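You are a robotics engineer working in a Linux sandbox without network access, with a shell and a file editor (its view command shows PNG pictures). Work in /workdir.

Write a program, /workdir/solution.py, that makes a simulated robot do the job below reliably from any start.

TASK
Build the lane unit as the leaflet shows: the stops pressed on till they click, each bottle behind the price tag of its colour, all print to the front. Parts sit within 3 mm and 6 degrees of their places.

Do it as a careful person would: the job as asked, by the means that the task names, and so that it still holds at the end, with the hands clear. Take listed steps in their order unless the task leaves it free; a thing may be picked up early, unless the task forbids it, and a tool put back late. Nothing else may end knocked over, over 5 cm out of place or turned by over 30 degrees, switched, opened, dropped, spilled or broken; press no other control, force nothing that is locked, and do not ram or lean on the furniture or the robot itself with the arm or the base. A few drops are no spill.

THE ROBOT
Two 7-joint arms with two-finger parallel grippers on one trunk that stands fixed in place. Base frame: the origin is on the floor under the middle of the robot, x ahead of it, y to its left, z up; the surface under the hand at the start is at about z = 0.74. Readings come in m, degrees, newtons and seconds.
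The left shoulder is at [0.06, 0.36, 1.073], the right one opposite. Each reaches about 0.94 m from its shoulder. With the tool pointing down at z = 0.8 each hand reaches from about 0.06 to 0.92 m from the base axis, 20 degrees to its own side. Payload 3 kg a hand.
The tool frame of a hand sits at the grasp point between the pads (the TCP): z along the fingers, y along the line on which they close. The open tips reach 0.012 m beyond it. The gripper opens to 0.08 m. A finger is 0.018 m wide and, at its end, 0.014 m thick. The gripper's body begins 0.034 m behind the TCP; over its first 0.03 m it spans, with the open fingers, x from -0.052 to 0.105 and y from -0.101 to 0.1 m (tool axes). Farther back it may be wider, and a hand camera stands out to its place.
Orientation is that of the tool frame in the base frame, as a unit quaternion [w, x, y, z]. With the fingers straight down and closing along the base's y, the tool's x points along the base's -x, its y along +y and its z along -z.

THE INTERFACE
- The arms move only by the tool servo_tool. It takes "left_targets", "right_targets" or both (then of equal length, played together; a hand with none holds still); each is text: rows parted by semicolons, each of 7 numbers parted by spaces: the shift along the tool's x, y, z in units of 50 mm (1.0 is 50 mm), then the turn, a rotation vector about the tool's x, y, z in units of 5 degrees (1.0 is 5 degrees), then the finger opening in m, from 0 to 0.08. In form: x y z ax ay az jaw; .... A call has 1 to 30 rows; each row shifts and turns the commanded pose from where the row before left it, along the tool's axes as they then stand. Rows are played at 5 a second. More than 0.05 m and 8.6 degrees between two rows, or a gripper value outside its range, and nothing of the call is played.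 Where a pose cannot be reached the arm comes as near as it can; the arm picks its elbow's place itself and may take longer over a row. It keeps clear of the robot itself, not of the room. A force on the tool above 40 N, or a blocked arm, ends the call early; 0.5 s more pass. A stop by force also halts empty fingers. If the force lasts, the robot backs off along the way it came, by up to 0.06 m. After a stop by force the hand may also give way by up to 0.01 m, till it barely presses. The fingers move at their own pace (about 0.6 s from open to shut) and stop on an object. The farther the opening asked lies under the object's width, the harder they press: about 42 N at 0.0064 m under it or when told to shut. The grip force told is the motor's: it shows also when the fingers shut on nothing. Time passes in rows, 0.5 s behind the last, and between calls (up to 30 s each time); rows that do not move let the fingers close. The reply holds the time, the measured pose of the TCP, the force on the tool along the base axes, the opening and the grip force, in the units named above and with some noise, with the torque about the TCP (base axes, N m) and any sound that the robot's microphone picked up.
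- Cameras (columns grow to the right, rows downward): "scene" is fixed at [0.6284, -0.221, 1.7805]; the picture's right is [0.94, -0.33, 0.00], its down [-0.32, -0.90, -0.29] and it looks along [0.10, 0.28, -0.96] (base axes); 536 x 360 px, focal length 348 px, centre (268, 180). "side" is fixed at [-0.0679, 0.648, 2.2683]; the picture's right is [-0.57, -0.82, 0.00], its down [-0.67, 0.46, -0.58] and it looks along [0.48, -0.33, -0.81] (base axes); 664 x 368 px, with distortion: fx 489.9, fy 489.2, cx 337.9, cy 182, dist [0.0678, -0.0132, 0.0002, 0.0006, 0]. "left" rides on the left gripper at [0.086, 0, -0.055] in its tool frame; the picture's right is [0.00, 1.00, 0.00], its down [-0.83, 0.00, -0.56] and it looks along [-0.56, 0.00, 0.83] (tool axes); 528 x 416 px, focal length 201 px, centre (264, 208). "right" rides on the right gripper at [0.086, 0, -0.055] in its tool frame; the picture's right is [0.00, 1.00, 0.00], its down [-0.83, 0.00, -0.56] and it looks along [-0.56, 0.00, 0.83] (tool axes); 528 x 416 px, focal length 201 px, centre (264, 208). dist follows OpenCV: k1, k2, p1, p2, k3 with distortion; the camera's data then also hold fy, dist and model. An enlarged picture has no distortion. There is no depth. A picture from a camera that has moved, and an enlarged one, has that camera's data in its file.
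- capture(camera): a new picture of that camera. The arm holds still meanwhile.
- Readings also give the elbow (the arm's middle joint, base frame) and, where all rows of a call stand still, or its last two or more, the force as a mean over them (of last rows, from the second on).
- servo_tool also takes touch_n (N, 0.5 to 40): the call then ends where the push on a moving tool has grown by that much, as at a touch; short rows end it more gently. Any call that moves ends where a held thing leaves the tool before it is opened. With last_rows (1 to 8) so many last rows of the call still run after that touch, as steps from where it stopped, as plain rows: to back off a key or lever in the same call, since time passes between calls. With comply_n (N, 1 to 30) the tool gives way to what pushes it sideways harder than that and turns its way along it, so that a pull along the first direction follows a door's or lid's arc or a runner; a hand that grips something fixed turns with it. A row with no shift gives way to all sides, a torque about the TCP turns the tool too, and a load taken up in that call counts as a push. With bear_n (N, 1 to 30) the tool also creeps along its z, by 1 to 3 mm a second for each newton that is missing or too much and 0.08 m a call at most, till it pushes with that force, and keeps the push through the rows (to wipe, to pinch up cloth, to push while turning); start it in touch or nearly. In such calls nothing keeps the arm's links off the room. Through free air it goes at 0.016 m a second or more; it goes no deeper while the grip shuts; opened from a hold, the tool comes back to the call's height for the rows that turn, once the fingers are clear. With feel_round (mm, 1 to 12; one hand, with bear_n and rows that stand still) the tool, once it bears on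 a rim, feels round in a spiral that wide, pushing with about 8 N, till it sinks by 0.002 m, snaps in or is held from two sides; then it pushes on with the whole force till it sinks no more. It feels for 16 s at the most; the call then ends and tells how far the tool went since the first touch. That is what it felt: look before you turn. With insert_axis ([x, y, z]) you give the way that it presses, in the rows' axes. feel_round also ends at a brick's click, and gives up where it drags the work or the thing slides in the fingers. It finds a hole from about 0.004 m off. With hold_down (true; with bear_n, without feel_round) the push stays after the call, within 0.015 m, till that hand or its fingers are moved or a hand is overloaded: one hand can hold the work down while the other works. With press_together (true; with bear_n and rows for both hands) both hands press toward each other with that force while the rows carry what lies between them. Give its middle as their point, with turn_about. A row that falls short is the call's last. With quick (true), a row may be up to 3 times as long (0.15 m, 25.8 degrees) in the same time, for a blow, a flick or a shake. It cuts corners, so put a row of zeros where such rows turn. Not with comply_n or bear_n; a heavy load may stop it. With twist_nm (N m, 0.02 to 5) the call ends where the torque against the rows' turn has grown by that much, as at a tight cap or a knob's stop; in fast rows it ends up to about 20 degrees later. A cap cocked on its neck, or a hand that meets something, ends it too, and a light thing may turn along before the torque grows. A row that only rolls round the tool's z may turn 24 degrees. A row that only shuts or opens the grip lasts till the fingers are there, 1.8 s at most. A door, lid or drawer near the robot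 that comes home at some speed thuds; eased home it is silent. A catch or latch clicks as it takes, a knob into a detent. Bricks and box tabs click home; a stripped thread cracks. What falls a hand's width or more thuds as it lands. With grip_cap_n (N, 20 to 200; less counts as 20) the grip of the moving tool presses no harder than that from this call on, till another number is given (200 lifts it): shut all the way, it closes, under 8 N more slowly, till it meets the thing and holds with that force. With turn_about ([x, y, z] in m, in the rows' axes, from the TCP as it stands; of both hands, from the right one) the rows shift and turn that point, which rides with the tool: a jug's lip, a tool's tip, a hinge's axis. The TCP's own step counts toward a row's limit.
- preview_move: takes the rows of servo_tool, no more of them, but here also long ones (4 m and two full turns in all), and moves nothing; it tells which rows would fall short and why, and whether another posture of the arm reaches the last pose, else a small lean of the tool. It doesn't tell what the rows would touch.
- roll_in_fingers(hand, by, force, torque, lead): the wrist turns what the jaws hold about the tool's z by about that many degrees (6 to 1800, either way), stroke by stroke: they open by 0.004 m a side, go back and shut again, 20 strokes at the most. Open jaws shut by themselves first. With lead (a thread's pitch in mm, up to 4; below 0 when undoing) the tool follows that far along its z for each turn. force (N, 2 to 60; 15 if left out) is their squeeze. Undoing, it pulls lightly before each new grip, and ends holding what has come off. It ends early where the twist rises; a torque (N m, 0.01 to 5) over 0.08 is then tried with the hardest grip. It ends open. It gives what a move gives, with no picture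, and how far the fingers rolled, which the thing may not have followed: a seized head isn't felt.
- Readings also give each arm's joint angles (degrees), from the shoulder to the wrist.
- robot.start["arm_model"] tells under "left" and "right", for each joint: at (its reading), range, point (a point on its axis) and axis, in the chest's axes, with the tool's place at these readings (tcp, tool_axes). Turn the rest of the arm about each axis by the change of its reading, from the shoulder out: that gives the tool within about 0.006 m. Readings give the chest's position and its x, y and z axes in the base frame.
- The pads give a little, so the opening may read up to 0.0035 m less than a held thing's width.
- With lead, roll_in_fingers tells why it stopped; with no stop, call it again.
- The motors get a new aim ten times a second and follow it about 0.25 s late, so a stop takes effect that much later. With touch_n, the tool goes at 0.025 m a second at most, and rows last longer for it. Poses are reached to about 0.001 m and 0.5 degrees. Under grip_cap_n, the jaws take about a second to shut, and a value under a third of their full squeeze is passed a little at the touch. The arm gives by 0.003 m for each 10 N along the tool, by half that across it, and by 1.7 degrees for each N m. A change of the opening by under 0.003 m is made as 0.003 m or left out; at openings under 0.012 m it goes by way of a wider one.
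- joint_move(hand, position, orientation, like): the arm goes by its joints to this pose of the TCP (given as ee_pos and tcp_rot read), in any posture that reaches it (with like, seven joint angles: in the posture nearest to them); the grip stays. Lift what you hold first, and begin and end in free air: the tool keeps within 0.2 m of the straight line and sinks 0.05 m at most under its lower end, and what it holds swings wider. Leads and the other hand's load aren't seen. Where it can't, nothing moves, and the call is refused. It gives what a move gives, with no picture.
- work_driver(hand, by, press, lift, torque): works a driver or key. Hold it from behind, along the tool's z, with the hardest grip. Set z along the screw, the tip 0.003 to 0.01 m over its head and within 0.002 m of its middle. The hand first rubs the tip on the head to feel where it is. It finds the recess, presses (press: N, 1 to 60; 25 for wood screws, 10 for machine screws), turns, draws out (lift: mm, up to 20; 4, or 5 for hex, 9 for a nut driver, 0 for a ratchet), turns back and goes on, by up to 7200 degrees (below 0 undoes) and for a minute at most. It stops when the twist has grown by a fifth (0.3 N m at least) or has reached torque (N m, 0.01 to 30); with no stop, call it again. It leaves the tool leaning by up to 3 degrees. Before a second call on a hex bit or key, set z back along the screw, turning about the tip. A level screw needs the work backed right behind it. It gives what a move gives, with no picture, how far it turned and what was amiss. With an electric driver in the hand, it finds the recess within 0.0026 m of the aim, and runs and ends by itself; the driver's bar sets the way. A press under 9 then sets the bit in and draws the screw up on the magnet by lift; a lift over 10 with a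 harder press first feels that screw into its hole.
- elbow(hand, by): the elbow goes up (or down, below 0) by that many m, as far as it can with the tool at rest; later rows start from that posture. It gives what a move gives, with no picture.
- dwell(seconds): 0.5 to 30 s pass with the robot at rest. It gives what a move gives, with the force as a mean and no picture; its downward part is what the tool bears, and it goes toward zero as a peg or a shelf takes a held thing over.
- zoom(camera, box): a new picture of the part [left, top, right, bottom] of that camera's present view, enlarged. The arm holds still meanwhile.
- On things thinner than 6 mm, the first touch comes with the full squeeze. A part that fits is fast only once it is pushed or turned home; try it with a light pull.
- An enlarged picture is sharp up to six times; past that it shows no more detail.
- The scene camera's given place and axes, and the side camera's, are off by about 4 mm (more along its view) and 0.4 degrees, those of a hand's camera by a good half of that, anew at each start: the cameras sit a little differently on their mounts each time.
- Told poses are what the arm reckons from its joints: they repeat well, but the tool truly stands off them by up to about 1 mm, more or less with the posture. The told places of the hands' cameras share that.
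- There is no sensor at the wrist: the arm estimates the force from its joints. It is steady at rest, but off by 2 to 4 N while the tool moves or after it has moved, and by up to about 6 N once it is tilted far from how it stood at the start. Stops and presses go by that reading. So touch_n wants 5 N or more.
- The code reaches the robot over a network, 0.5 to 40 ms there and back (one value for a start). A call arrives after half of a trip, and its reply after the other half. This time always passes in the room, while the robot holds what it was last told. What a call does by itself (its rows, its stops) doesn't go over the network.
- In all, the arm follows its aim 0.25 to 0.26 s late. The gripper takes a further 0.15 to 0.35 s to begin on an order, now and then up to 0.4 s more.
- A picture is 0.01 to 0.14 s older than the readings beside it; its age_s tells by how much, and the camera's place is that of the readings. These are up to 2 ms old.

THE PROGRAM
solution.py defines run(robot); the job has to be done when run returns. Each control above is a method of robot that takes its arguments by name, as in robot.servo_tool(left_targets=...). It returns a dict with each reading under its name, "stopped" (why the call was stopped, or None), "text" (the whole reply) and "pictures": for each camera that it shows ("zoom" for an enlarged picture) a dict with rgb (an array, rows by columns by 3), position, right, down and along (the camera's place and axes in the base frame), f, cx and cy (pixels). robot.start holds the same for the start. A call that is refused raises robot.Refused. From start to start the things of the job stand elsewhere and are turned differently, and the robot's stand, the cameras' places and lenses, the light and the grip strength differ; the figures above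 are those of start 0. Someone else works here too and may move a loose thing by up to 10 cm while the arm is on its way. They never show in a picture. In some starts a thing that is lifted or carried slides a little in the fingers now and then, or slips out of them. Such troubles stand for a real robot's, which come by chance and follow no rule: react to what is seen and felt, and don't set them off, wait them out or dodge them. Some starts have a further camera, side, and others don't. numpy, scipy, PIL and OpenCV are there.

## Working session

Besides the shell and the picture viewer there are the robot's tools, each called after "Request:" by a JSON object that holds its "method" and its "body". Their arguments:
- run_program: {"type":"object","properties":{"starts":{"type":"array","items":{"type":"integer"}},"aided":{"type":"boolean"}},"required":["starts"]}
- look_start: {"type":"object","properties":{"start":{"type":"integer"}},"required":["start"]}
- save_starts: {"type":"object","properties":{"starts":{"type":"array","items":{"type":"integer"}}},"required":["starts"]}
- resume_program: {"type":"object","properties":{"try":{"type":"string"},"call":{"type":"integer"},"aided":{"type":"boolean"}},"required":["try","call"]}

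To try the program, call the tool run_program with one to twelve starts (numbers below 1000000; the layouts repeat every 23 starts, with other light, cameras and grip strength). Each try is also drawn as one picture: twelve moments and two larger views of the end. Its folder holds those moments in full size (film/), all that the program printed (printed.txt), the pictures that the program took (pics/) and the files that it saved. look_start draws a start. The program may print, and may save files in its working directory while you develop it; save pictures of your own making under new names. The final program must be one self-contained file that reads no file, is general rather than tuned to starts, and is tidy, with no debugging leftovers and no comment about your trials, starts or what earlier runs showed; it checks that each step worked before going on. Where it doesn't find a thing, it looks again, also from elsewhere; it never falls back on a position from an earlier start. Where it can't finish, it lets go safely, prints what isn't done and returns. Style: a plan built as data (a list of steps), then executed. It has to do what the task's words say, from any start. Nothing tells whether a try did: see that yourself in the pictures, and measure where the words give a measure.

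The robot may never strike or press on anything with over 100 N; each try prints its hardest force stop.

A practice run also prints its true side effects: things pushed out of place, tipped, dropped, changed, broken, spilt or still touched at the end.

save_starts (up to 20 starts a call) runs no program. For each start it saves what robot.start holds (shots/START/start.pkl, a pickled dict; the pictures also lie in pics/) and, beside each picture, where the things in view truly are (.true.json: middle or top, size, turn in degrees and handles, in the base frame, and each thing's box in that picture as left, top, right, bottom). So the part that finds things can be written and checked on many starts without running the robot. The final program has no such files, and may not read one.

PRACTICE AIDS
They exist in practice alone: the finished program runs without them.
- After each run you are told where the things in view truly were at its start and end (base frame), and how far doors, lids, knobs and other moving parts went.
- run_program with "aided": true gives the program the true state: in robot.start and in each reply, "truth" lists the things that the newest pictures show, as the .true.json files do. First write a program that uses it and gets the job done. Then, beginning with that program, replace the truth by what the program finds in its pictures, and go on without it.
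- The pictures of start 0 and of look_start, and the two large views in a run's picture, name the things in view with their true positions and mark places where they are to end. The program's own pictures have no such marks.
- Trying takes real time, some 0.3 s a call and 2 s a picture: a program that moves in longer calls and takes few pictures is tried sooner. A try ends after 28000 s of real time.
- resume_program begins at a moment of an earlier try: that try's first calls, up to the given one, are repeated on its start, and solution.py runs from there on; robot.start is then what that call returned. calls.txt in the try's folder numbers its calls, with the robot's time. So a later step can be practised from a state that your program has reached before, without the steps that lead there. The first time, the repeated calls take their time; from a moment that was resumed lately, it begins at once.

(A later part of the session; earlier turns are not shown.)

```bash
cd /workdir; cat src/a_geom.py src/b_parts.py
```

```text
import heapq
from collections import Counter
from contextlib import suppress
from dataclasses import dataclass, field, replace
from functools import cached_property, lru_cache
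from itertools import islice, product

import cv2
import numpy as np
from scipy.spatial.transform import Rotation

# Lengths are in mm and angles in degrees; poses are 4 x 4 matrices in the robot's base frame.
X, Y, Z = np.eye(3)


# ---------------------------------------------------------------- poses

def unit(v):
    return v / np.maximum(np.linalg.norm(v, axis=-1, keepdims=True), 1e-12)


def shift(*offset):
    T = np.eye(4)
    T[:3, 3] = np.ravel(offset)
    return T


def raised(pose, height):
    return shift(0, 0, height) @ pose


def turn(axis, degrees=1.0):
    T = np.eye(4)
    T[:3, :3] = Rotation.from_rotvec(np.asarray(axis, float) * degrees, degrees=True).as_matrix()
    return T


def turn_about(point, rotvec):
    return shift(point) @ turn(rotvec) @ shift(-np.asarray(point, float))


def inv(T):
    return np.linalg.inv(T)


def apply(T, points):
    return np.asarray(points, float) @ T[:3, :3].T + T[:3, 3]


def rotvec(T):
    return Rotation.from_matrix(T[:3, :3]).as_rotvec(degrees=True)


def angle(A, B):
    return np.linalg.norm(rotvec(inv(A) @ B))


def distance(A, B):
    return np.linalg.norm(A[:3, 3] - B[:3, 3])


def between(A, B, part):
    return shift(part * (B[:3, 3] - A[:3, 3])) @ A @ turn(rotvec(inv(A) @ B), part)


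def along(path, step, swing):
    """The poses of a path after the first, with so many between them that no step is longer or turns further."""
    poses = []
    for start, goal in zip(path, path[1:]):
        count = int(max(distance(start, goal) / step, angle(start, goal) / swing)) + 1
        poses += [between(start, goal, (k + 1) / count) for k in range(count)]
    return poses


def levelled(T):
    """The same pose turned the least way that makes one of its axes upright."""
    axis = T[:3, np.abs(T[2, :3]).argmax()]
    tilt = np.cross(axis * np.sign(axis[2]), Z)
    return turn_about(T[:3, 3], unit(tilt) * np.degrees(np.arcsin(np.linalg.norm(tilt)))) @ T


def distinct(poses, count):
    """The first few poses that differ clearly from one another."""
    kept = []
    for pose in poses:
        if all(angle(pose, other) > 25 or distance(pose, other) > 15 for other in kept):
            kept.append(pose)
        if len(kept) == count:
            break
    return kept


# ---------------------------------------------------------------- shapes

class Solid:
    """A convex outline drawn out along one axis, with its edges rounded."""

    def __init__(self, outline, low, high, axis=2, radius=0.0, smooth=False):
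        a, b, c = np.roll(np.eye(3), -axis - 1, axis=0)
        ring = np.array([u * a + v * b for u, v in outline])
        sides = np.cross(unit(np.roll(ring, -1, axis=0) - ring), c)
        if np.sum(sides * (ring - ring.mean(0))) < 0:
            sides = -sides
        self.corners = np.vstack([ring + low * c, ring + high * c])
        self.normals = np.vstack([sides, -c, c])
        self.offsets = (self.corners @ self.normals.T).max(0)
        self.edges, self.triangles = [], []
        for i, (p, q) in enumerate(zip(ring, np.roll(ring, -1, axis=0))):
            p0, q0, m0, p1, q1, m1 = (point + level * c for level in (low, high) for point in (p, q, ring.mean(0)))
            self.edges += [(p0, q0, sides[i], -c, radius), (p1, q1, sides[i], c, radius),
                           (p0, p1, sides[i], sides[i - 1], 0.0 if smooth else radius)]
            self.triangles += [(p0, q0, q1, sides[i]), (p0, q1, p1, sides[i]), (p0, q0, m0, -c), (p1, q1, m1, c)]


def box(x0, x1, y0, y1, z0, z1, radius=0.0):
    return Solid([(x0, y0), (x1, y0), (x1, y1), (x0, y1)], z0, z1, 2, radius)


class Shape:
    """Solids that move as one, with points spread along their free edges and along printed borders.

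    A border is given by its ends, the normal of its face and the direction in which the body's colour ends.
    """

    def __init__(self, solids, borders=(), spacing=3.0):
        self.solids = solids
        self.normals = np.vstack([s.normals for s in solids])
        self.offsets = np.concatenate([s.offsets for s in solids])
        self.first = np.cumsum([0] + [len(s.offsets) for s in solids[:-1]])
        self.corners = np.vstack([s.corners for s in solids])
        self.low, self.high = self.corners.min(0), self.corners.max(0)
        self.middle = (self.low + self.high) / 2
        self.extent = np.linalg.norm(self.high - self.middle)
        lines = [(*edge, k, False) for k, solid in enumerate(solids) for edge in solid.edges]
        rows = []
        for p, q, na, nb, radius, owner, printed in lines + [(*border, 0.0, 0, True) for border in borders]:
            length = np.linalg.norm(q - p)
            count = max(1, round(length / spacing))
            for t in (np.arange(count) + 0.5) / count:
                rows.append([*(p + t * (q - p)), *(q - p) / length, *na, *nb, radius, length / count, owner, printed])
        rows = np.array(rows)
        self.wire = rows[:, :3]
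        gaps = self.gaps(self.wire)
        gaps[np.arange(len(rows)), rows[:, 14].astype(int)] = np.inf
        rows = rows[(gaps.min(1) > 0.3) | (rows[:, 15] > 0)]
        self.points, self.tangents, self.face_a, self.face_b = np.split(rows[:, :12], 4, axis=1)
        self.radius, self.span = rows[:, 12], rows[:, 13]
        self.owner, self.printed = rows[:, 14].astype(int), rows[:, 15] > 0

    @cached_property
    def skin(self):
        """Points strewn over the surface, and their normals."""
        triangles, random = np.vstack([s.triangles for s in self.solids]), np.random.default_rng(0)
        areas = np.linalg.norm(np.cross(triangles[:, 1] - triangles[:, 0], triangles[:, 2] - triangles[:, 0]), axis=1)
        triangles = random.choice(triangles, 1500, p=areas / areas.sum())
        points = np.einsum("nk,nkd->nd", random.dirichlet([1, 1, 1], len(triangles)), triangles[:, :3])
        free = self.gaps(points + 0.5 * triangles[:, 3]).min(1) > 0
        return points[free], triangles[free, 3]

    def gaps(self, points):
        """How far each point lies outside each solid (below 0: inside)."""
        return np.maximum.reduceat(points @ self.normals.T - self.offsets, self.first, axis=1)

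    def hides(self, eye, points, grow=0.0):
        """Which solids the sight lines from the eye to the points pass through."""
        start = self.normals @ eye - self.offsets - grow
        rate = (points - eye) @ self.normals.T
        rate[np.abs(rate) < 1e-9] = 1e-9
        t = -start / rate
        enter = np.maximum.reduceat(np.where(rate < 0, t, 0.0), self.first, axis=1)
        leave = np.minimum.reduceat(np.where(rate > 0, t, 1.0), self.first, axis=1)
        return np.maximum(enter, 0.0) < np.minimum(leave, 1.0)

    def nearest(self, points, limit):
        """The least gap between the shape and any of the points, if it is under the limit."""
        points = points[np.all((points > self.low - limit) & (points < self.high + limit), axis=1)]
        return min(limit, self.gaps(points).min()) if len(points) else limit

    def contour(self, eye):
        """The visible silhouettes and borders: indices, points and outward normals."""
        a, b, radius = self.face_a, self.face_b, self.radius[:, None]
        core = self.points - radius * (a + b) / (1 + np.sum(a * b, axis=1, keepdims=True))
        sight = unit(core - eye)
        slant_a, slant_b = np.sum(a * sight, axis=1), np.sum(b * sight, axis=1)
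        index = np.flatnonzero(np.where(self.printed, slant_a < -0.25, slant_a * slant_b < 0))
        normals = unit(np.cross(self.tangents[index], sight[index]))
        normals *= np.sign(np.sum(normals * (a * ~self.printed[:, None] + b)[index], axis=1, keepdims=True))
        points = core[index] + radius[index] * normals
        hidden = self.hides(eye, points + 0.3 * a[index] * self.printed[index, None])
        hidden[np.arange(len(index)), self.owner[index]] = False
        free = ~hidden.any(axis=1)
        return index[free], points[free], normals[free]


def clearance(shape, pose, obstacles, limit=20.0):
    """The least gap between a shape and the obstacles, if it is under the limit."""
    for other, at in obstacles:
        T = inv(at) @ pose
        corners = apply(T, shape.corners)
        if np.all(corners.min(0) < other.high + limit) and np.all(corners.max(0) > other.low - limit):
            limit = shape.nearest(apply(inv(T), other.wire), other.nearest(apply(T, shape.wire), limit))
    return limit


# ---------------------------------------------------------------- the kit
# Each part has its origin in the middle of its foot; x points to its back, y to its left.

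TABLE = 740.0
FLOOR = 14.0                 # of the base, over the table
RACK_FLOOR = 6.0
LANES = {"left": 56.0, "middle": 0.0, "right": -56.0}
SLOTS = {"left": 84.0, "middle left": 28.0, "middle right": -28.0, "right": -84.0}


def pocket(x, y, depth, width, bottom, top, wall=3):
    x0, x1, y0, y1 = x - depth / 2, x + depth / 2, y - width / 2, y + width / 2
    return [box(*sides, bottom, top, 0.55) for sides in (
        (x0 - wall, x0, y0 - wall, y1 + wall), (x1, x1 + wall, y0 - wall, y1 + wall),
        (x0, x1, y0 - wall, y0), (x0, x1, y1, y1 + wall))]


def base_shape():
    solids = [box(-70, 70, -95, 95, 0, 1.1), box(-79, 79, -105, 105, 1.1, FLOOR, 1.0),
              *pocket(-41, 0, 5, 181, FLOOR, 24), *pocket(67.5, 0, 5, 181, FLOOR, 30)]
    for y in LANES.values():
        solids += [*pocket(-67, y, 8, 45, FLOOR, 22), box(5.6, 15.6, y - 5, y + 5, FLOOR, 22.5, 1.7)]
    for y, side in product(SLOTS.values(), (-4, 4)):
        solids.append(box(-35.5, 62, y + side - 1.5, y + side + 1.5, FLOOR, 24, 0.55))
    return Shape(solids, spacing=5)


def label_borders(front, low, high):
    """The borders of a label that runs along these points of a front face, from right to left."""
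    pieces = [(p, q, unit(np.cross(Z, q - p))) for p, q in zip(front, front[1:])]
    borders = [(p + z * Z, q + z * Z, face, inward) for p, q, face in pieces for z, inward in ((low, Z), (high, -Z))]
    for end, inner, face in (pieces[0], (pieces[-1][1], pieces[-1][0], pieces[-1][2])):
        borders.append((end + low * Z, end + high * Z, face, unit(inner - end)))
    return borders


def bottle_shape():
    turns = (np.arange(24) + 0.5) * np.pi / 12
    ring = np.stack([np.cos(turns), np.sin(turns)], axis=1)
    oval = ring / np.sum(np.abs(ring) ** 2.8, axis=1, keepdims=True) ** (1 / 2.8) * [13, 19]
    body, cap = Solid(oval, 0, 82, radius=2.5, smooth=True), Solid(0.99 * oval, 82, 102, radius=2.5, smooth=True)
    front = [np.array([-13 * (1 - abs(y / 19) ** 2.8) ** (1 / 2.8), y, 0]) for y in np.linspace(-15, 15, 7)]
    neck = [(p, q, side, Z) for p, q, side, _, _ in body.edges[1::3]]
    return Shape([body, cap], label_borders(front, 23.6, 73.8) + neck)


@dataclass
class Grip:
    axis: np.ndarray         # along which the jaws close
    width: float
    points: list             # the best first
    depth: float = 0.0       # how far beyond the TCP the points lie
    spare: bool = False      # only for a part that has fallen


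@dataclass(eq=False)
class Kind:
    shape: Shape
    contrast: tuple = (0, 0, 0)      # how it differs from its surroundings in lightness, red and blue
    grips: tuple = ()
    rests: tuple = ()        # turns from upright in which it may also come
    twins: tuple = ()        # axes of the half turns that leave its outline as it is
    rack: float = 0.0        # depth of the holder in which it comes
    rim: float = 0.0         # height of the walls that it passes on the way into its place
    play: tuple = (3, 0.15, 3, 0.3, 4, 0.3)      # how far it may be off between the pads, in the tool's axes
    label: tuple = (0, 0, 0)         # half width, bottom and top of the print on its front
    cap: float = np.inf      # the height above which it has another colour

    def plain(self, turned=np.eye(4)):
        """Which points of the skin, turned so, have the part's own colour."""
        (points, normals), (half, low, high) = self.shape.skin, self.label
        _, y, z = apply(turned, points).T
        return (z < self.cap) & ~((normals @ turned[0, :3] < -0.5) & (np.abs(y) < half) & (z > low) & (z < high))

    @cached_property
    def holder(self):
        x, y, _ = self.shape.high
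        floor = box(-x - 14, x + 14, -y - 22, y + 22, -RACK_FLOOR, 0)
        return Kind(Shape([floor, *pocket(0, 0, 2 * x + 1, 2 * y + 1, 0, self.rack, 4)], spacing=5))


BASE = Kind(base_shape(), (1, 0, 3))
LEAFLET = Kind(Shape([Solid([(0, 0), (0, 4), (268, 159), (268, 155)], -220, 220, axis=1)], spacing=8), (1, 0, 2))
STOP = Kind(Shape([box(-15, -11, -17, 17, 0, 60, 0.6), box(-11, 15, -15, 15, 9, 19, 1.0),
                   *pocket(2, 0, 11, 15, 0, 9, 7.5)]), (-1, 0, 0),
            (Grip(Y, 34, [(-13, 0, 54), (-13, 0, 57)]), Grip(Y, 30, [(6, 0, 13), (10, 0, 15)]),
             *(Grip(Y, 34, [(-13, 0, z) for z in (44, 33, 22, 10)], depth, True) for depth in (0, 7)),
             Grip(X, 30, [(0, y, 11) for y in (0, 6, -6)], spare=True), Grip(X, 4, [(-13, 0, 50)], spare=True),
             Grip(Z, 60, [(-13, 0, 30)], 4, True)),
            rests=(turn(Y, -90),), rim=8.5, play=(3, 0.3, 3, 1, 4, 3))
DIVIDER = Kind(Shape([Solid([(0, -48), (0, 48), (48, 48), (48, -14), (22, -48)], -2, 2, axis=1, radius=0.5)]),
               (1, 0, 2),
               (Grip(Y, 4, [(x, 0, z) for x in (0, 12, 24, 36) for z in (38, 43)] + [(-29, 0, 28), (-33, 0, 26)]),
                Grip(Y, 4, [(38, 0, 24), (-36, 0, 12), (0, 0, 10), (36, 0, 10)], spare=True),
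                *(Grip(Z, 48, [(x, 0, 24) for x in (16, 36, -4)], depth, True) for depth in (7, 11.5))),
               rack=10, rim=16)
TAG = Kind(Shape([box(-3.5, 3.5, -22, 22, 0, 34, 1.0)],
                 label_borders(np.outer([-19.6, 19.6], Y) - 3.5 * X, 10.4, 30.4)), (0, 0, 0),
           (Grip(X, 7, [(0, 0, 26), (0, 0, 29), (0, 0, 32)]), Grip(Y, 44, [(0, 0, 24), (0, 0, 28)]),
            Grip(X, 7, [(0, 0, 7), (0, 14, 17), (0, -14, 17)], spare=True), Grip(Z, 34, [(0, 0, 17)], 10, True),
            *(Grip(Y, 44, [(0, 0, 17)], depth, True) for depth in (10, 14))),
           twins=(X, Y, Z), rack=8, rim=8, play=(3, 0.2, 3, 0.5, 4, 1), label=(19, 10.5, 30))
FENCE = Kind(Shape([box(-2, 2, -90, 90, 0, 36, 0.5)]), (1, -2, 2),
             (Grip(X, 4, [(0, 0, 28), (0, 0, 31), (0, 0, 34), (0, -79, 31), (0, 79, 31)]),
              Grip(X, 4, [(0, y, z) for y in (40, -40, 78, -78) for z in (27, 10)], spare=True),
              *(Grip(Z, 36, [(0, y, 18) for y in (45, -45, 0, 75, -75)], depth, True) for depth in (7, 11.5))),
             twins=(X, Y, Z), rack=12, rim=10)
BOARD = Kind(Shape([box(-2, 2, -90, 90, 0, 150, 0.5)], spacing=5), (0, -1, 0),
             (Grip(X, 4, [(0, y, 136) for y in (0, 20, -20, 40, -40, 60, -60, 76, -76)]),
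              Grip(X, 4, [(0, y, z) for y in (76, -76) for z in (100, 60, 14)] + [(0, 0, 14)], spare=True)),
             twins=(X, Y, Z), rack=24, rim=16, label=(76, 126, 142))
BOTTLE = Kind(bottle_shape(), (0, 0, 0),
              tuple(Grip(axis, width, [(0, 0, z) for z in heights], depth, spare)
                    for axis, width in ((Y, 38), (X, 26))
                    for heights, depth, spare in (([90], 0, False), ([93], 7.5, False), ([93], 12.5, True),
                                                  ([70, 50, 30, 12], 4, True), ([70, 50, 30, 12], 9, True))),
              twins=(X, Y, Z), rim=60, play=(3, 0.5, 3, 2, 4, 6), label=(13, 25, 72), cap=82)

# Bounds on log lightness, log red/green and log blue/green, each against the table top.
COLOURS = {
    "table": ((-0.7, 0.6), (-0.1, 0.1), (-0.2, 0.07)),
    "slate": ((-1.0, 0.45), (-0.24, 0.02), (0.15, 0.8)),
    "black": ((-9.0, -0.5), (-0.4, 0.1), (0.02, 0.8)),
    "white": ((-0.2, 9.0), (-0.15, 0.08), (0.06, 0.35)),
    "pale blue": ((-0.7, 9.0), (-0.55, -0.15), (0.08, 0.7)),
    "teal": ((-9.0, 0.3), (-9.0, -0.45), (-0.15, 9.0)),
    "green": ((-9.0, 0.5), (-9.0, -0.28), (-9.0, -0.28)),
    "yellow": ((-3.0, 9.0), (-0.08, 0.38), (-9.0, -0.48)),
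    "orange": ((-3.0, 9.0), (0.36, 9.0), (-9.0, -0.3)),
}


@dataclass(eq=False)
class Thing:
    kind: Kind
    colour: str
    pose: np.ndarray = None      # None while it is not known where it is
    was: np.ndarray = None       # its last pose before it was lost
    seat: np.ndarray = None      # its pose on the base, once it is built in
    sunk: float = 0.0            # how much of its foot a rack hides
    faced: bool = False          # whether it is known which way round its print is

    @property
    def shape(self):
        return self.kind.shape

    @property
    def middle(self):
        return apply(self.pose, self.shape.middle)

    @property
    def corners(self):
        return apply(self.pose, self.shape.corners)

    @property
    def loose(self):
        return bool(self.kind.grips) and self.seat is None and not self.sunk

    @property
    def resting(self):
        """Whether it stands in its rack or lies flat on the table."""
        height = self.corners[:, 2].min() - TABLE
        return angle(self.pose, levelled(self.pose)) < 0.5 and min(abs(height), abs(height - RACK_FLOOR)) < 0.5

    def lose(self):
        self.was = self.was if self.pose is None else self.pose
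        self.pose, self.seat, self.sunk, self.faced = None, None, 0.0, False


def bodies(things):
    return [(thing.shape, thing.pose) for thing in things]


# ---------------------------------------------------------------- the hand, in the tool frame

@lru_cache(maxsize=None)
def hand_shape(opening):
    solids = [Solid([(-34, -18), (-34, 18), (-60, 22), (-60, -22)], -101, 101, axis=1),
              Solid([(-60, -22), (-60, 22), (-90, 32), (-110, 32), (-110, -32), (-90, -32)], -101, 101, axis=1),
              box(-52, -22, -22, 22, -86, -42), box(76, 108, -15, 15, -82, -47),
              Solid([(-100, 22), (-80, 22), (-62, 80), (-82, 90)], -10, 10, axis=1),
              Solid([(48 * np.cos(a), 48 * np.sin(a)) for a in np.arange(8) * np.pi / 4], -270, -110)]
    for side in (-1, 1):
        for outline, half in (([(0, 12), (14, 12), (15, -6), (0, -6)], 9),
                              ([(0, -6), (15, -6), (26, -24), (26, -34), (0, -34)], 10.5)):
            solids.append(Solid([(side * (opening / 2 + y), z) for y, z in outline], -half, half, axis=0))
    return Shape(solids, spacing=4)


def finger_lines(opening):
    """Points on the edges of pads and palm, with their directions and the side that is lighter."""
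    lines = [(np.array([17, -40, -35.04]), np.array([17, 40, -35.04]), 0 * Z, 16)]
    for side, (start, end, light) in product((-1, 1), (
            ((8.96, 9.49, -4), (8.96, 9.49, 8), Y), ((7.5, 3, 11.02), (7.5, 8.5, 11.02), Z),
            ((-8.75, 1.5, -5.23), (-8.75, 6.5, -5.23), -Z), ((-7, 8.02, -5.8), (7, 8.05, -5.8), Y))):
        mirror = np.array([1, side, 1])
        lines.append(((start + opening / 2 * Y) * mirror, (end + opening / 2 * Y) * mirror, light * mirror, 8))
    rows = [[*point, *unit(end - start), *light]
            for start, end, light, count in lines for point in np.linspace(start, end, count)]
    return np.split(np.array(rows), 3, axis=1)
```

```bash
cd /workdir; cat src/c_vision.py; 
```

```text
# ---------------------------------------------------------------- pictures

def camera_pose(data):
    T = shift(1000 * np.asarray(data["position"]))
    T[:3, :3] = Rotation.from_matrix(np.array([data[axis] for axis in ("right", "down", "along")]).T).as_matrix()
    return T


def tones(rgb):
    log = np.log(np.maximum(rgb, 0) + 4)
    return np.stack([log.mean(-1), log[..., 0] - log[..., 1], log[..., 2] - log[..., 1]], axis=-1)


class Picture:
    def __init__(self, data, pose, hands=(), table_tone=None):
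        self.rgb = cv2.GaussianBlur(data["rgb"].astype(np.float32), (0, 0), 0.7)
        self.size = np.array(self.rgb.shape[1::-1])
        self.f, self.centre = data["f"], np.array([data["cx"], data["cy"]])
        self.pose, self.hands, self.table_tone = pose, list(hands), table_tone
        self.masks = {}

    @property
    def eye(self):
        return self.pose[:3, 3]

    def pixels(self, points):
        local = (points - self.eye) @ self.pose[:3, :3]
        return local[..., :2] / np.maximum(local[..., 2:], 1.0) * self.f + self.centre

    def grain(self, points):
        """The size of a pixel at these points."""
        return np.maximum((points - self.eye) @ self.pose[:3, 2], 1.0) / self.f

    def at_height(self, pixels, z):
        ray = np.insert((pixels - self.centre) / self.f, 2, 1.0, axis=-1) @ self.pose[:3, :3].T
        return self.eye + ray * (z - self.eye[2]) / np.minimum(ray[..., 2:], -1e-3)

    def sample(self, image, points):
        uv = (self.pixels(points) - 0.5).astype(np.float32).reshape(len(points), -1, 2)
        values = cv2.remap(image, uv, None, cv2.INTER_LINEAR, borderMode=cv2.BORDER_REPLICATE)
        return values.reshape(points.shape[:-1] + image.shape[2:])

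    def shows(self, points, others=()):
        """Which points lie in the picture with neither a hand nor one of the other things before them."""
        uv = self.pixels(points)
        seen = np.all((uv > 3) & (uv < self.size - 3), axis=1)
        blinds = [(shape, pose, 1.5) for shape, pose in self.hands] + [(t.shape, t.pose, 0.0) for t in others]
        for shape, pose, grow in blinds:
            back = inv(pose)
            eye, local = apply(back, self.eye), apply(back, points)
            ray = unit(local - eye)
            near = seen & (np.linalg.norm(np.cross(ray, shape.middle - eye), axis=1) < shape.extent + 2)
            if near.any():
                hidden = shape.hides(eye, local[near], grow)
                seen[near] = ~hidden[:, shape.gaps(eye[None])[0] > 10].any(axis=1)
        return seen

    def mask(self, colour):
        """How well each pixel has this colour, from 0 to 1."""
        if colour not in self.masks:
            tone = tones(self.rgb) - self.table_tone
            low, high = np.array(COLOURS[colour]).T
            inside = np.minimum((tone - low) / (0.06 + 0.5 * np.abs(low)), (high - tone) / (0.06 + 0.3 * np.abs(high)))
            self.masks[colour] = np.clip(0.5 + inside.min(axis=-1), 0, 1).astype(np.float32)
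        return self.masks[colour]

    def covered(self, shapes):
        """The pixels that these shapes cover."""
        mask = np.zeros(self.size[::-1], np.uint8)
        for shape, pose in shapes:
            for solid in shape.solids:
                corners = apply(pose, solid.corners)
                if np.min((corners - self.eye) @ self.pose[:3, 2]) > 10:
                    hull = cv2.convexHull(self.pixels(corners).astype(np.int32))
                    cv2.polylines(cv2.fillConvexPoly(mask, hull, 1), [hull], True, 1, 4)
        return mask > 0

    def blobs(self, thing, others):
        """Middles and areas of the patches of a thing's colour that no hand or other thing accounts for."""
        mask = ((self.mask(thing.colour) > 0.5) & ~self.covered(self.hands + bodies(others))).astype(np.uint8)
        mask = cv2.morphologyEx(mask, cv2.MORPH_OPEN, np.ones((2, 2), np.uint8))
        _, _, stats, middles = cv2.connectedComponentsWithStats(cv2.dilate(mask, np.ones((3, 3), np.uint8)))
        return middles[1:], stats[1:, cv2.CC_STAT_AREA]

    def evidence(self, thing, others):
        """How much each pixel speaks for (up to 1) or against (down to -1) the thing being there."""
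        gain = 2 * self.mask(thing.colour) - 1
        gain[self.covered(bodies(t for t in others if t.kind not in (BASE, LEAFLET))) & (gain < 0)] *= 0.4
        gain[self.covered(bodies(t for t in others if t.kind is LEAFLET)) & (gain > 0)] *= 0.6
        gain[self.covered(self.hands + bodies(t for t in others if t.colour == thing.colour))] = 0
        gain[[0, -1]], gain[:, [0, -1]] = 0, 0
        return gain


def outline(picture, thing, pose, others=(), outer=False):
    """A thing's visible contour: points, normals, directions and the length that each point stands for."""
    shape, eye = thing.shape, apply(inv(pose), picture.eye)
    index, points, normals = shape.contour(eye)
    keep = picture.shows(apply(pose, points), others) & (points[:, 2] > thing.sunk - 1)
    if outer:
        beyond = points + 1.5 * normals
        keep &= shape.printed[index] | ~shape.hides(eye, 2 * beyond - eye).any(axis=1)
        if thing.kind is BOTTLE:
            keep &= shape.owner[index] == 0
    R = pose[:3, :3].T
    return apply(pose, points[keep]), normals[keep] @ R, shape.tangents[index[keep]] @ R, shape.span[index[keep]]


def likeness(pictures, thing, pose, others=(), shifts=np.zeros((1, 3)), margin=0.0):
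    """For each shift of the pose, the length of contour with the thing's colour only inside, and not on both sides."""
    matched, length = np.zeros((2, len(shifts)))
    for picture in pictures:
        points, normals, _, spans = outline(picture, thing, pose, others, outer=True)
        if len(points):
            step = np.maximum(1.2 * picture.grain(points), max(margin, 1.0))[:, None] * normals
            inside, outside = (picture.sample(picture.mask(thing.colour), points + shifts[:, None] + side * step)
                               for side in (-1, 1))
            matched += (inside - outside) @ spans
            length += (1 - np.minimum(inside, outside)) @ spans
    return np.array([matched, length])


def search(pictures, thing, poses, shifts, others=(), margin=0.0):
    """Each pose at its best shift, with its evidence; the best first."""
    trials = []
    for pose in poses:
        evidence = (1, -0.15) @ likeness(pictures, thing, pose, others, shifts, margin)
        trials.append((evidence.max(), shift(shifts[evidence.argmax()]) @ pose))
    return sorted(trials, key=lambda trial: -trial[0])


def tumble(pictures, gains, kind, places):
    """Poses in any attitude near these places, by how much evidence their silhouettes cover; the best first."""
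    random, shape = np.random.default_rng(0), kind.shape
    points, normals = (values[kind.plain()][:200] for values in shape.skin)

    def rated(R, middles):
        middles[:, 2] = np.maximum(middles[:, 2], TABLE - (R[:, 2] @ (shape.corners - shape.middle).T).min(1))
        spots, outward = (points - shape.middle) @ R.mT + middles[:, None], normals @ R.mT
        facing = [np.einsum("nkd,nd->nk", outward, unit(picture.eye - middles)) for picture in pictures]
        return np.sum([p.sample(gain, spots) for p, gain in zip(pictures, gains)] * np.maximum(facing, 0), axis=(0, 2))

    R, middles = Rotation.random(2000, rng=random).as_matrix(), random.choice(places, 2000)
    scores = rated(R, middles)
    for count, rounds, size in ((2000, 3, 25), (600, 12, 15), (200, 30, 8), (60, 60, 3)):
        R, middles, scores = (values[np.argsort(-scores)[:count]] for values in (R, middles, scores))
        for _ in range(rounds):
            steps = random.normal(0, size, (count, 6)) * random.random((count, 1))
            turned = Rotation.from_rotvec(steps[:, :3], degrees=True).as_matrix() @ R
            moved = middles + steps[:, 3:] * shape.extent / 80
            better = (new := rated(turned, moved)) > scores
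            R[better], middles[better], scores[better] = turned[better], moved[better], new[better]
    return [shift(middles[k]) @ turn(Rotation.from_matrix(R[k]).as_rotvec(degrees=True)) @ shift(-shape.middle)
            for k in np.argsort(-scores)]


def grid(reach, step, a=X, b=Y):
    line = np.arange(-reach, reach + step / 2, step)
    return np.array([u * a + v * b for u, v in product(line, line)])


def edge_offsets(picture, points, normals, tangents, reach, strength, image):
    """How far along each normal the clearest edge lies, and how clear it is."""
    step = 0.5 * picture.grain(points)
    count = int(np.clip(reach / np.median(step), 3, 60))
    ticks = np.arange(-count - 2, count + 3)
    beside = np.array([-2, 0, 2])[:, None] * (step[:, None] * tangents)[:, None, None]
    across = ticks[:, None, None] * (step[:, None] * normals)[:, None, None]
    profile = picture.sample(image, points[:, None, None] + across + beside).mean(axis=2)
    slope, trust = strength(profile[:, :-2], profile[:, 2:])
    before, here, after = slope[:, :-2], slope[:, 1:-1], slope[:, 2:]
    peaks = np.where((here >= before) & (here > after) & (here > 0), (slope * trust)[:, 1:-1], 0.0)
    pick = np.arange(len(points)), np.argmax(peaks * np.exp(-2 * (ticks[2:-2] / count) ** 2), axis=1)
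    fine = 0.5 * (before - after)[pick] / np.minimum((before - 2 * here + after)[pick], -1e-6)
    return (ticks[2:-2][pick[1]] + np.clip(fine, -1, 1)) * step, peaks[pick]


def thing_edges(picture, thing, others, reach, rough):
    """Contour points, their normals, the offsets of the edges seen there, how clear those are, and lengths."""
    points, normals, tangents, spans = outline(picture, thing, thing.pose, others, outer=rough)
    if not len(points):
        return points, normals, spans, spans, spans

    def strength(inner, outer):
        fall = inner - outer
        if rough:
            return 6 * fall[..., 3], 1.0
        expected = ((tones(inner[..., :3]) - tones(outer[..., :3])) @ thing.kind.contrast > 0) | (fall[..., 3] > 0.1)
        return np.linalg.norm(fall[..., :3], axis=-1) / 8, np.where(expected, 1.0, 0.2)

    image = np.dstack([picture.rgb, picture.mask(thing.colour)])
    offsets, clear = edge_offsets(picture, points, normals, tangents, reach, strength, image)
    return points, normals, offsets, np.clip(clear - 0.2, 0, 1), spans


def edge_support(pictures, thing, others):
    """How much of a thing's contour lies on edges in the pictures; and how much of it is in view."""
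    matched, length = 0.0, 0.0
    for picture in pictures:
        points, _, offsets, clear, spans = thing_edges(picture, thing, others, 1.5, False)
        spans = spans * (apply(inv(thing.pose), points)[:, 2] < thing.kind.cap + 1)
        matched += np.sum(spans * clear * np.exp(-(offsets / (0.4 + 0.6 * picture.grain(points))) ** 2))
        length += spans.sum()
    return np.array([matched, length])


def support(pictures, thing, others):
    """The same by edges and by colour."""
    return (edge_support(pictures, thing, others) + likeness(pictures, thing, thing.pose, others)[:, 0]) / 2


class Freedom:
    """Lets the pose of a thing or picture move about a hinge frame, by about so many mm and degrees."""

    def __init__(self, item, hinge, sigma, riders=()):
        self.item, self.hinge, self.sigma, self.riders = item, hinge, np.array(sigma, float), riders
        self.start, self.change = item.pose, np.zeros(6)

    def rates(self, points, normals):
        normals = normals @ self.hinge[:3, :3]
        return np.hstack([normals, np.radians(np.cross(apply(inv(self.hinge), points), normals))])

    def move(self, change):
        self.change = change
        self.item.pose = self.hinge @ shift(change[:3]) @ turn(change[3:]) @ inv(self.hinge) @ self.start
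        for rider in self.riders:
            rider.pose = self.item.pose @ rider.seat


def adjust(freedoms, rates, offsets, weights, scale):
    """One robust least-squares step of all freedoms."""
    prior = np.concatenate([f.sigma for f in freedoms]) ** -2.0
    now = np.concatenate([f.change for f in freedoms])
    step = np.zeros(len(now))
    for widen in (3, 2, 1.5, 1, 1):
        weighted = rates.T * (weights / (1 + ((offsets - rates @ step) / (scale * widen)) ** 2) ** 2)
        step = np.linalg.solve(weighted @ rates + np.diag(prior), weighted @ offsets - prior * now)
    for freedom, change in zip(freedoms, (now + step).reshape(-1, 6)):
        freedom.move(change)


def fit(freedoms, pictures, scene, reaches=(2.0, 1.2, 0.8), rough=False):
    """Moves things and cameras till the things' contours lie on the edges in the pictures."""
    things = [(f, thing) for f in freedoms if isinstance(f.item, Thing) for thing in (f.item, *f.riders)]
    for reach in reaches:
        rows = []
        for (own, thing), picture in product(things, pictures):
            others = [t for t in scene if t is not thing]
            points, normals, offsets, clear, spans = thing_edges(picture, thing, others, reach, rough)
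            weights = clear * spans / 6 / (0.15 + 0.4 * picture.grain(points)) ** 2
            rates = [f.rates(points, normals) * (int(f is own) - int(f.item is picture)) for f in freedoms]
            rows.append(np.column_stack([*rates, offsets, weights, reach / 2 + 0.4 * picture.grain(points)]))
        rows = np.vstack(rows)
        adjust(freedoms, rows[:, :-3], *rows[:, -3:].T)


def calibrate(picture, opening):
    """Corrects a hand camera's pose in its tool frame by the fingers that it sees."""
    points, tangents, light = finger_lines(opening)
    signed = light.any(axis=1)
    freedom = Freedom(picture, picture.pose, (1.5, 1.5, 3.0, 0.25, 0.25, 0.25))

    def strength(inner, outer):
        rise = (outer - inner).mean(axis=-1)
        return np.where(signed[:, None], rise, np.abs(rise)), 1.0

    for reach in (6, 4, 3, 2, 1, 0.6, 0.5):
        normals = unit(np.cross(tangents, points - picture.eye))
        normals *= np.where(np.sum(normals * light, axis=1) < 0, -1, 1)[:, None]
        offsets, clear = edge_offsets(picture, points, normals, tangents, reach, strength, picture.rgb)
        weights = np.clip(clear / 4 - 0.3, 0, 1) / max(0.12, reach / 6) ** 2
        adjust([freedom], -freedom.rates(points, normals), offsets, weights, reach / 2)
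    return np.mean((np.abs(offsets) < 0.2) & (weights > 0))
```

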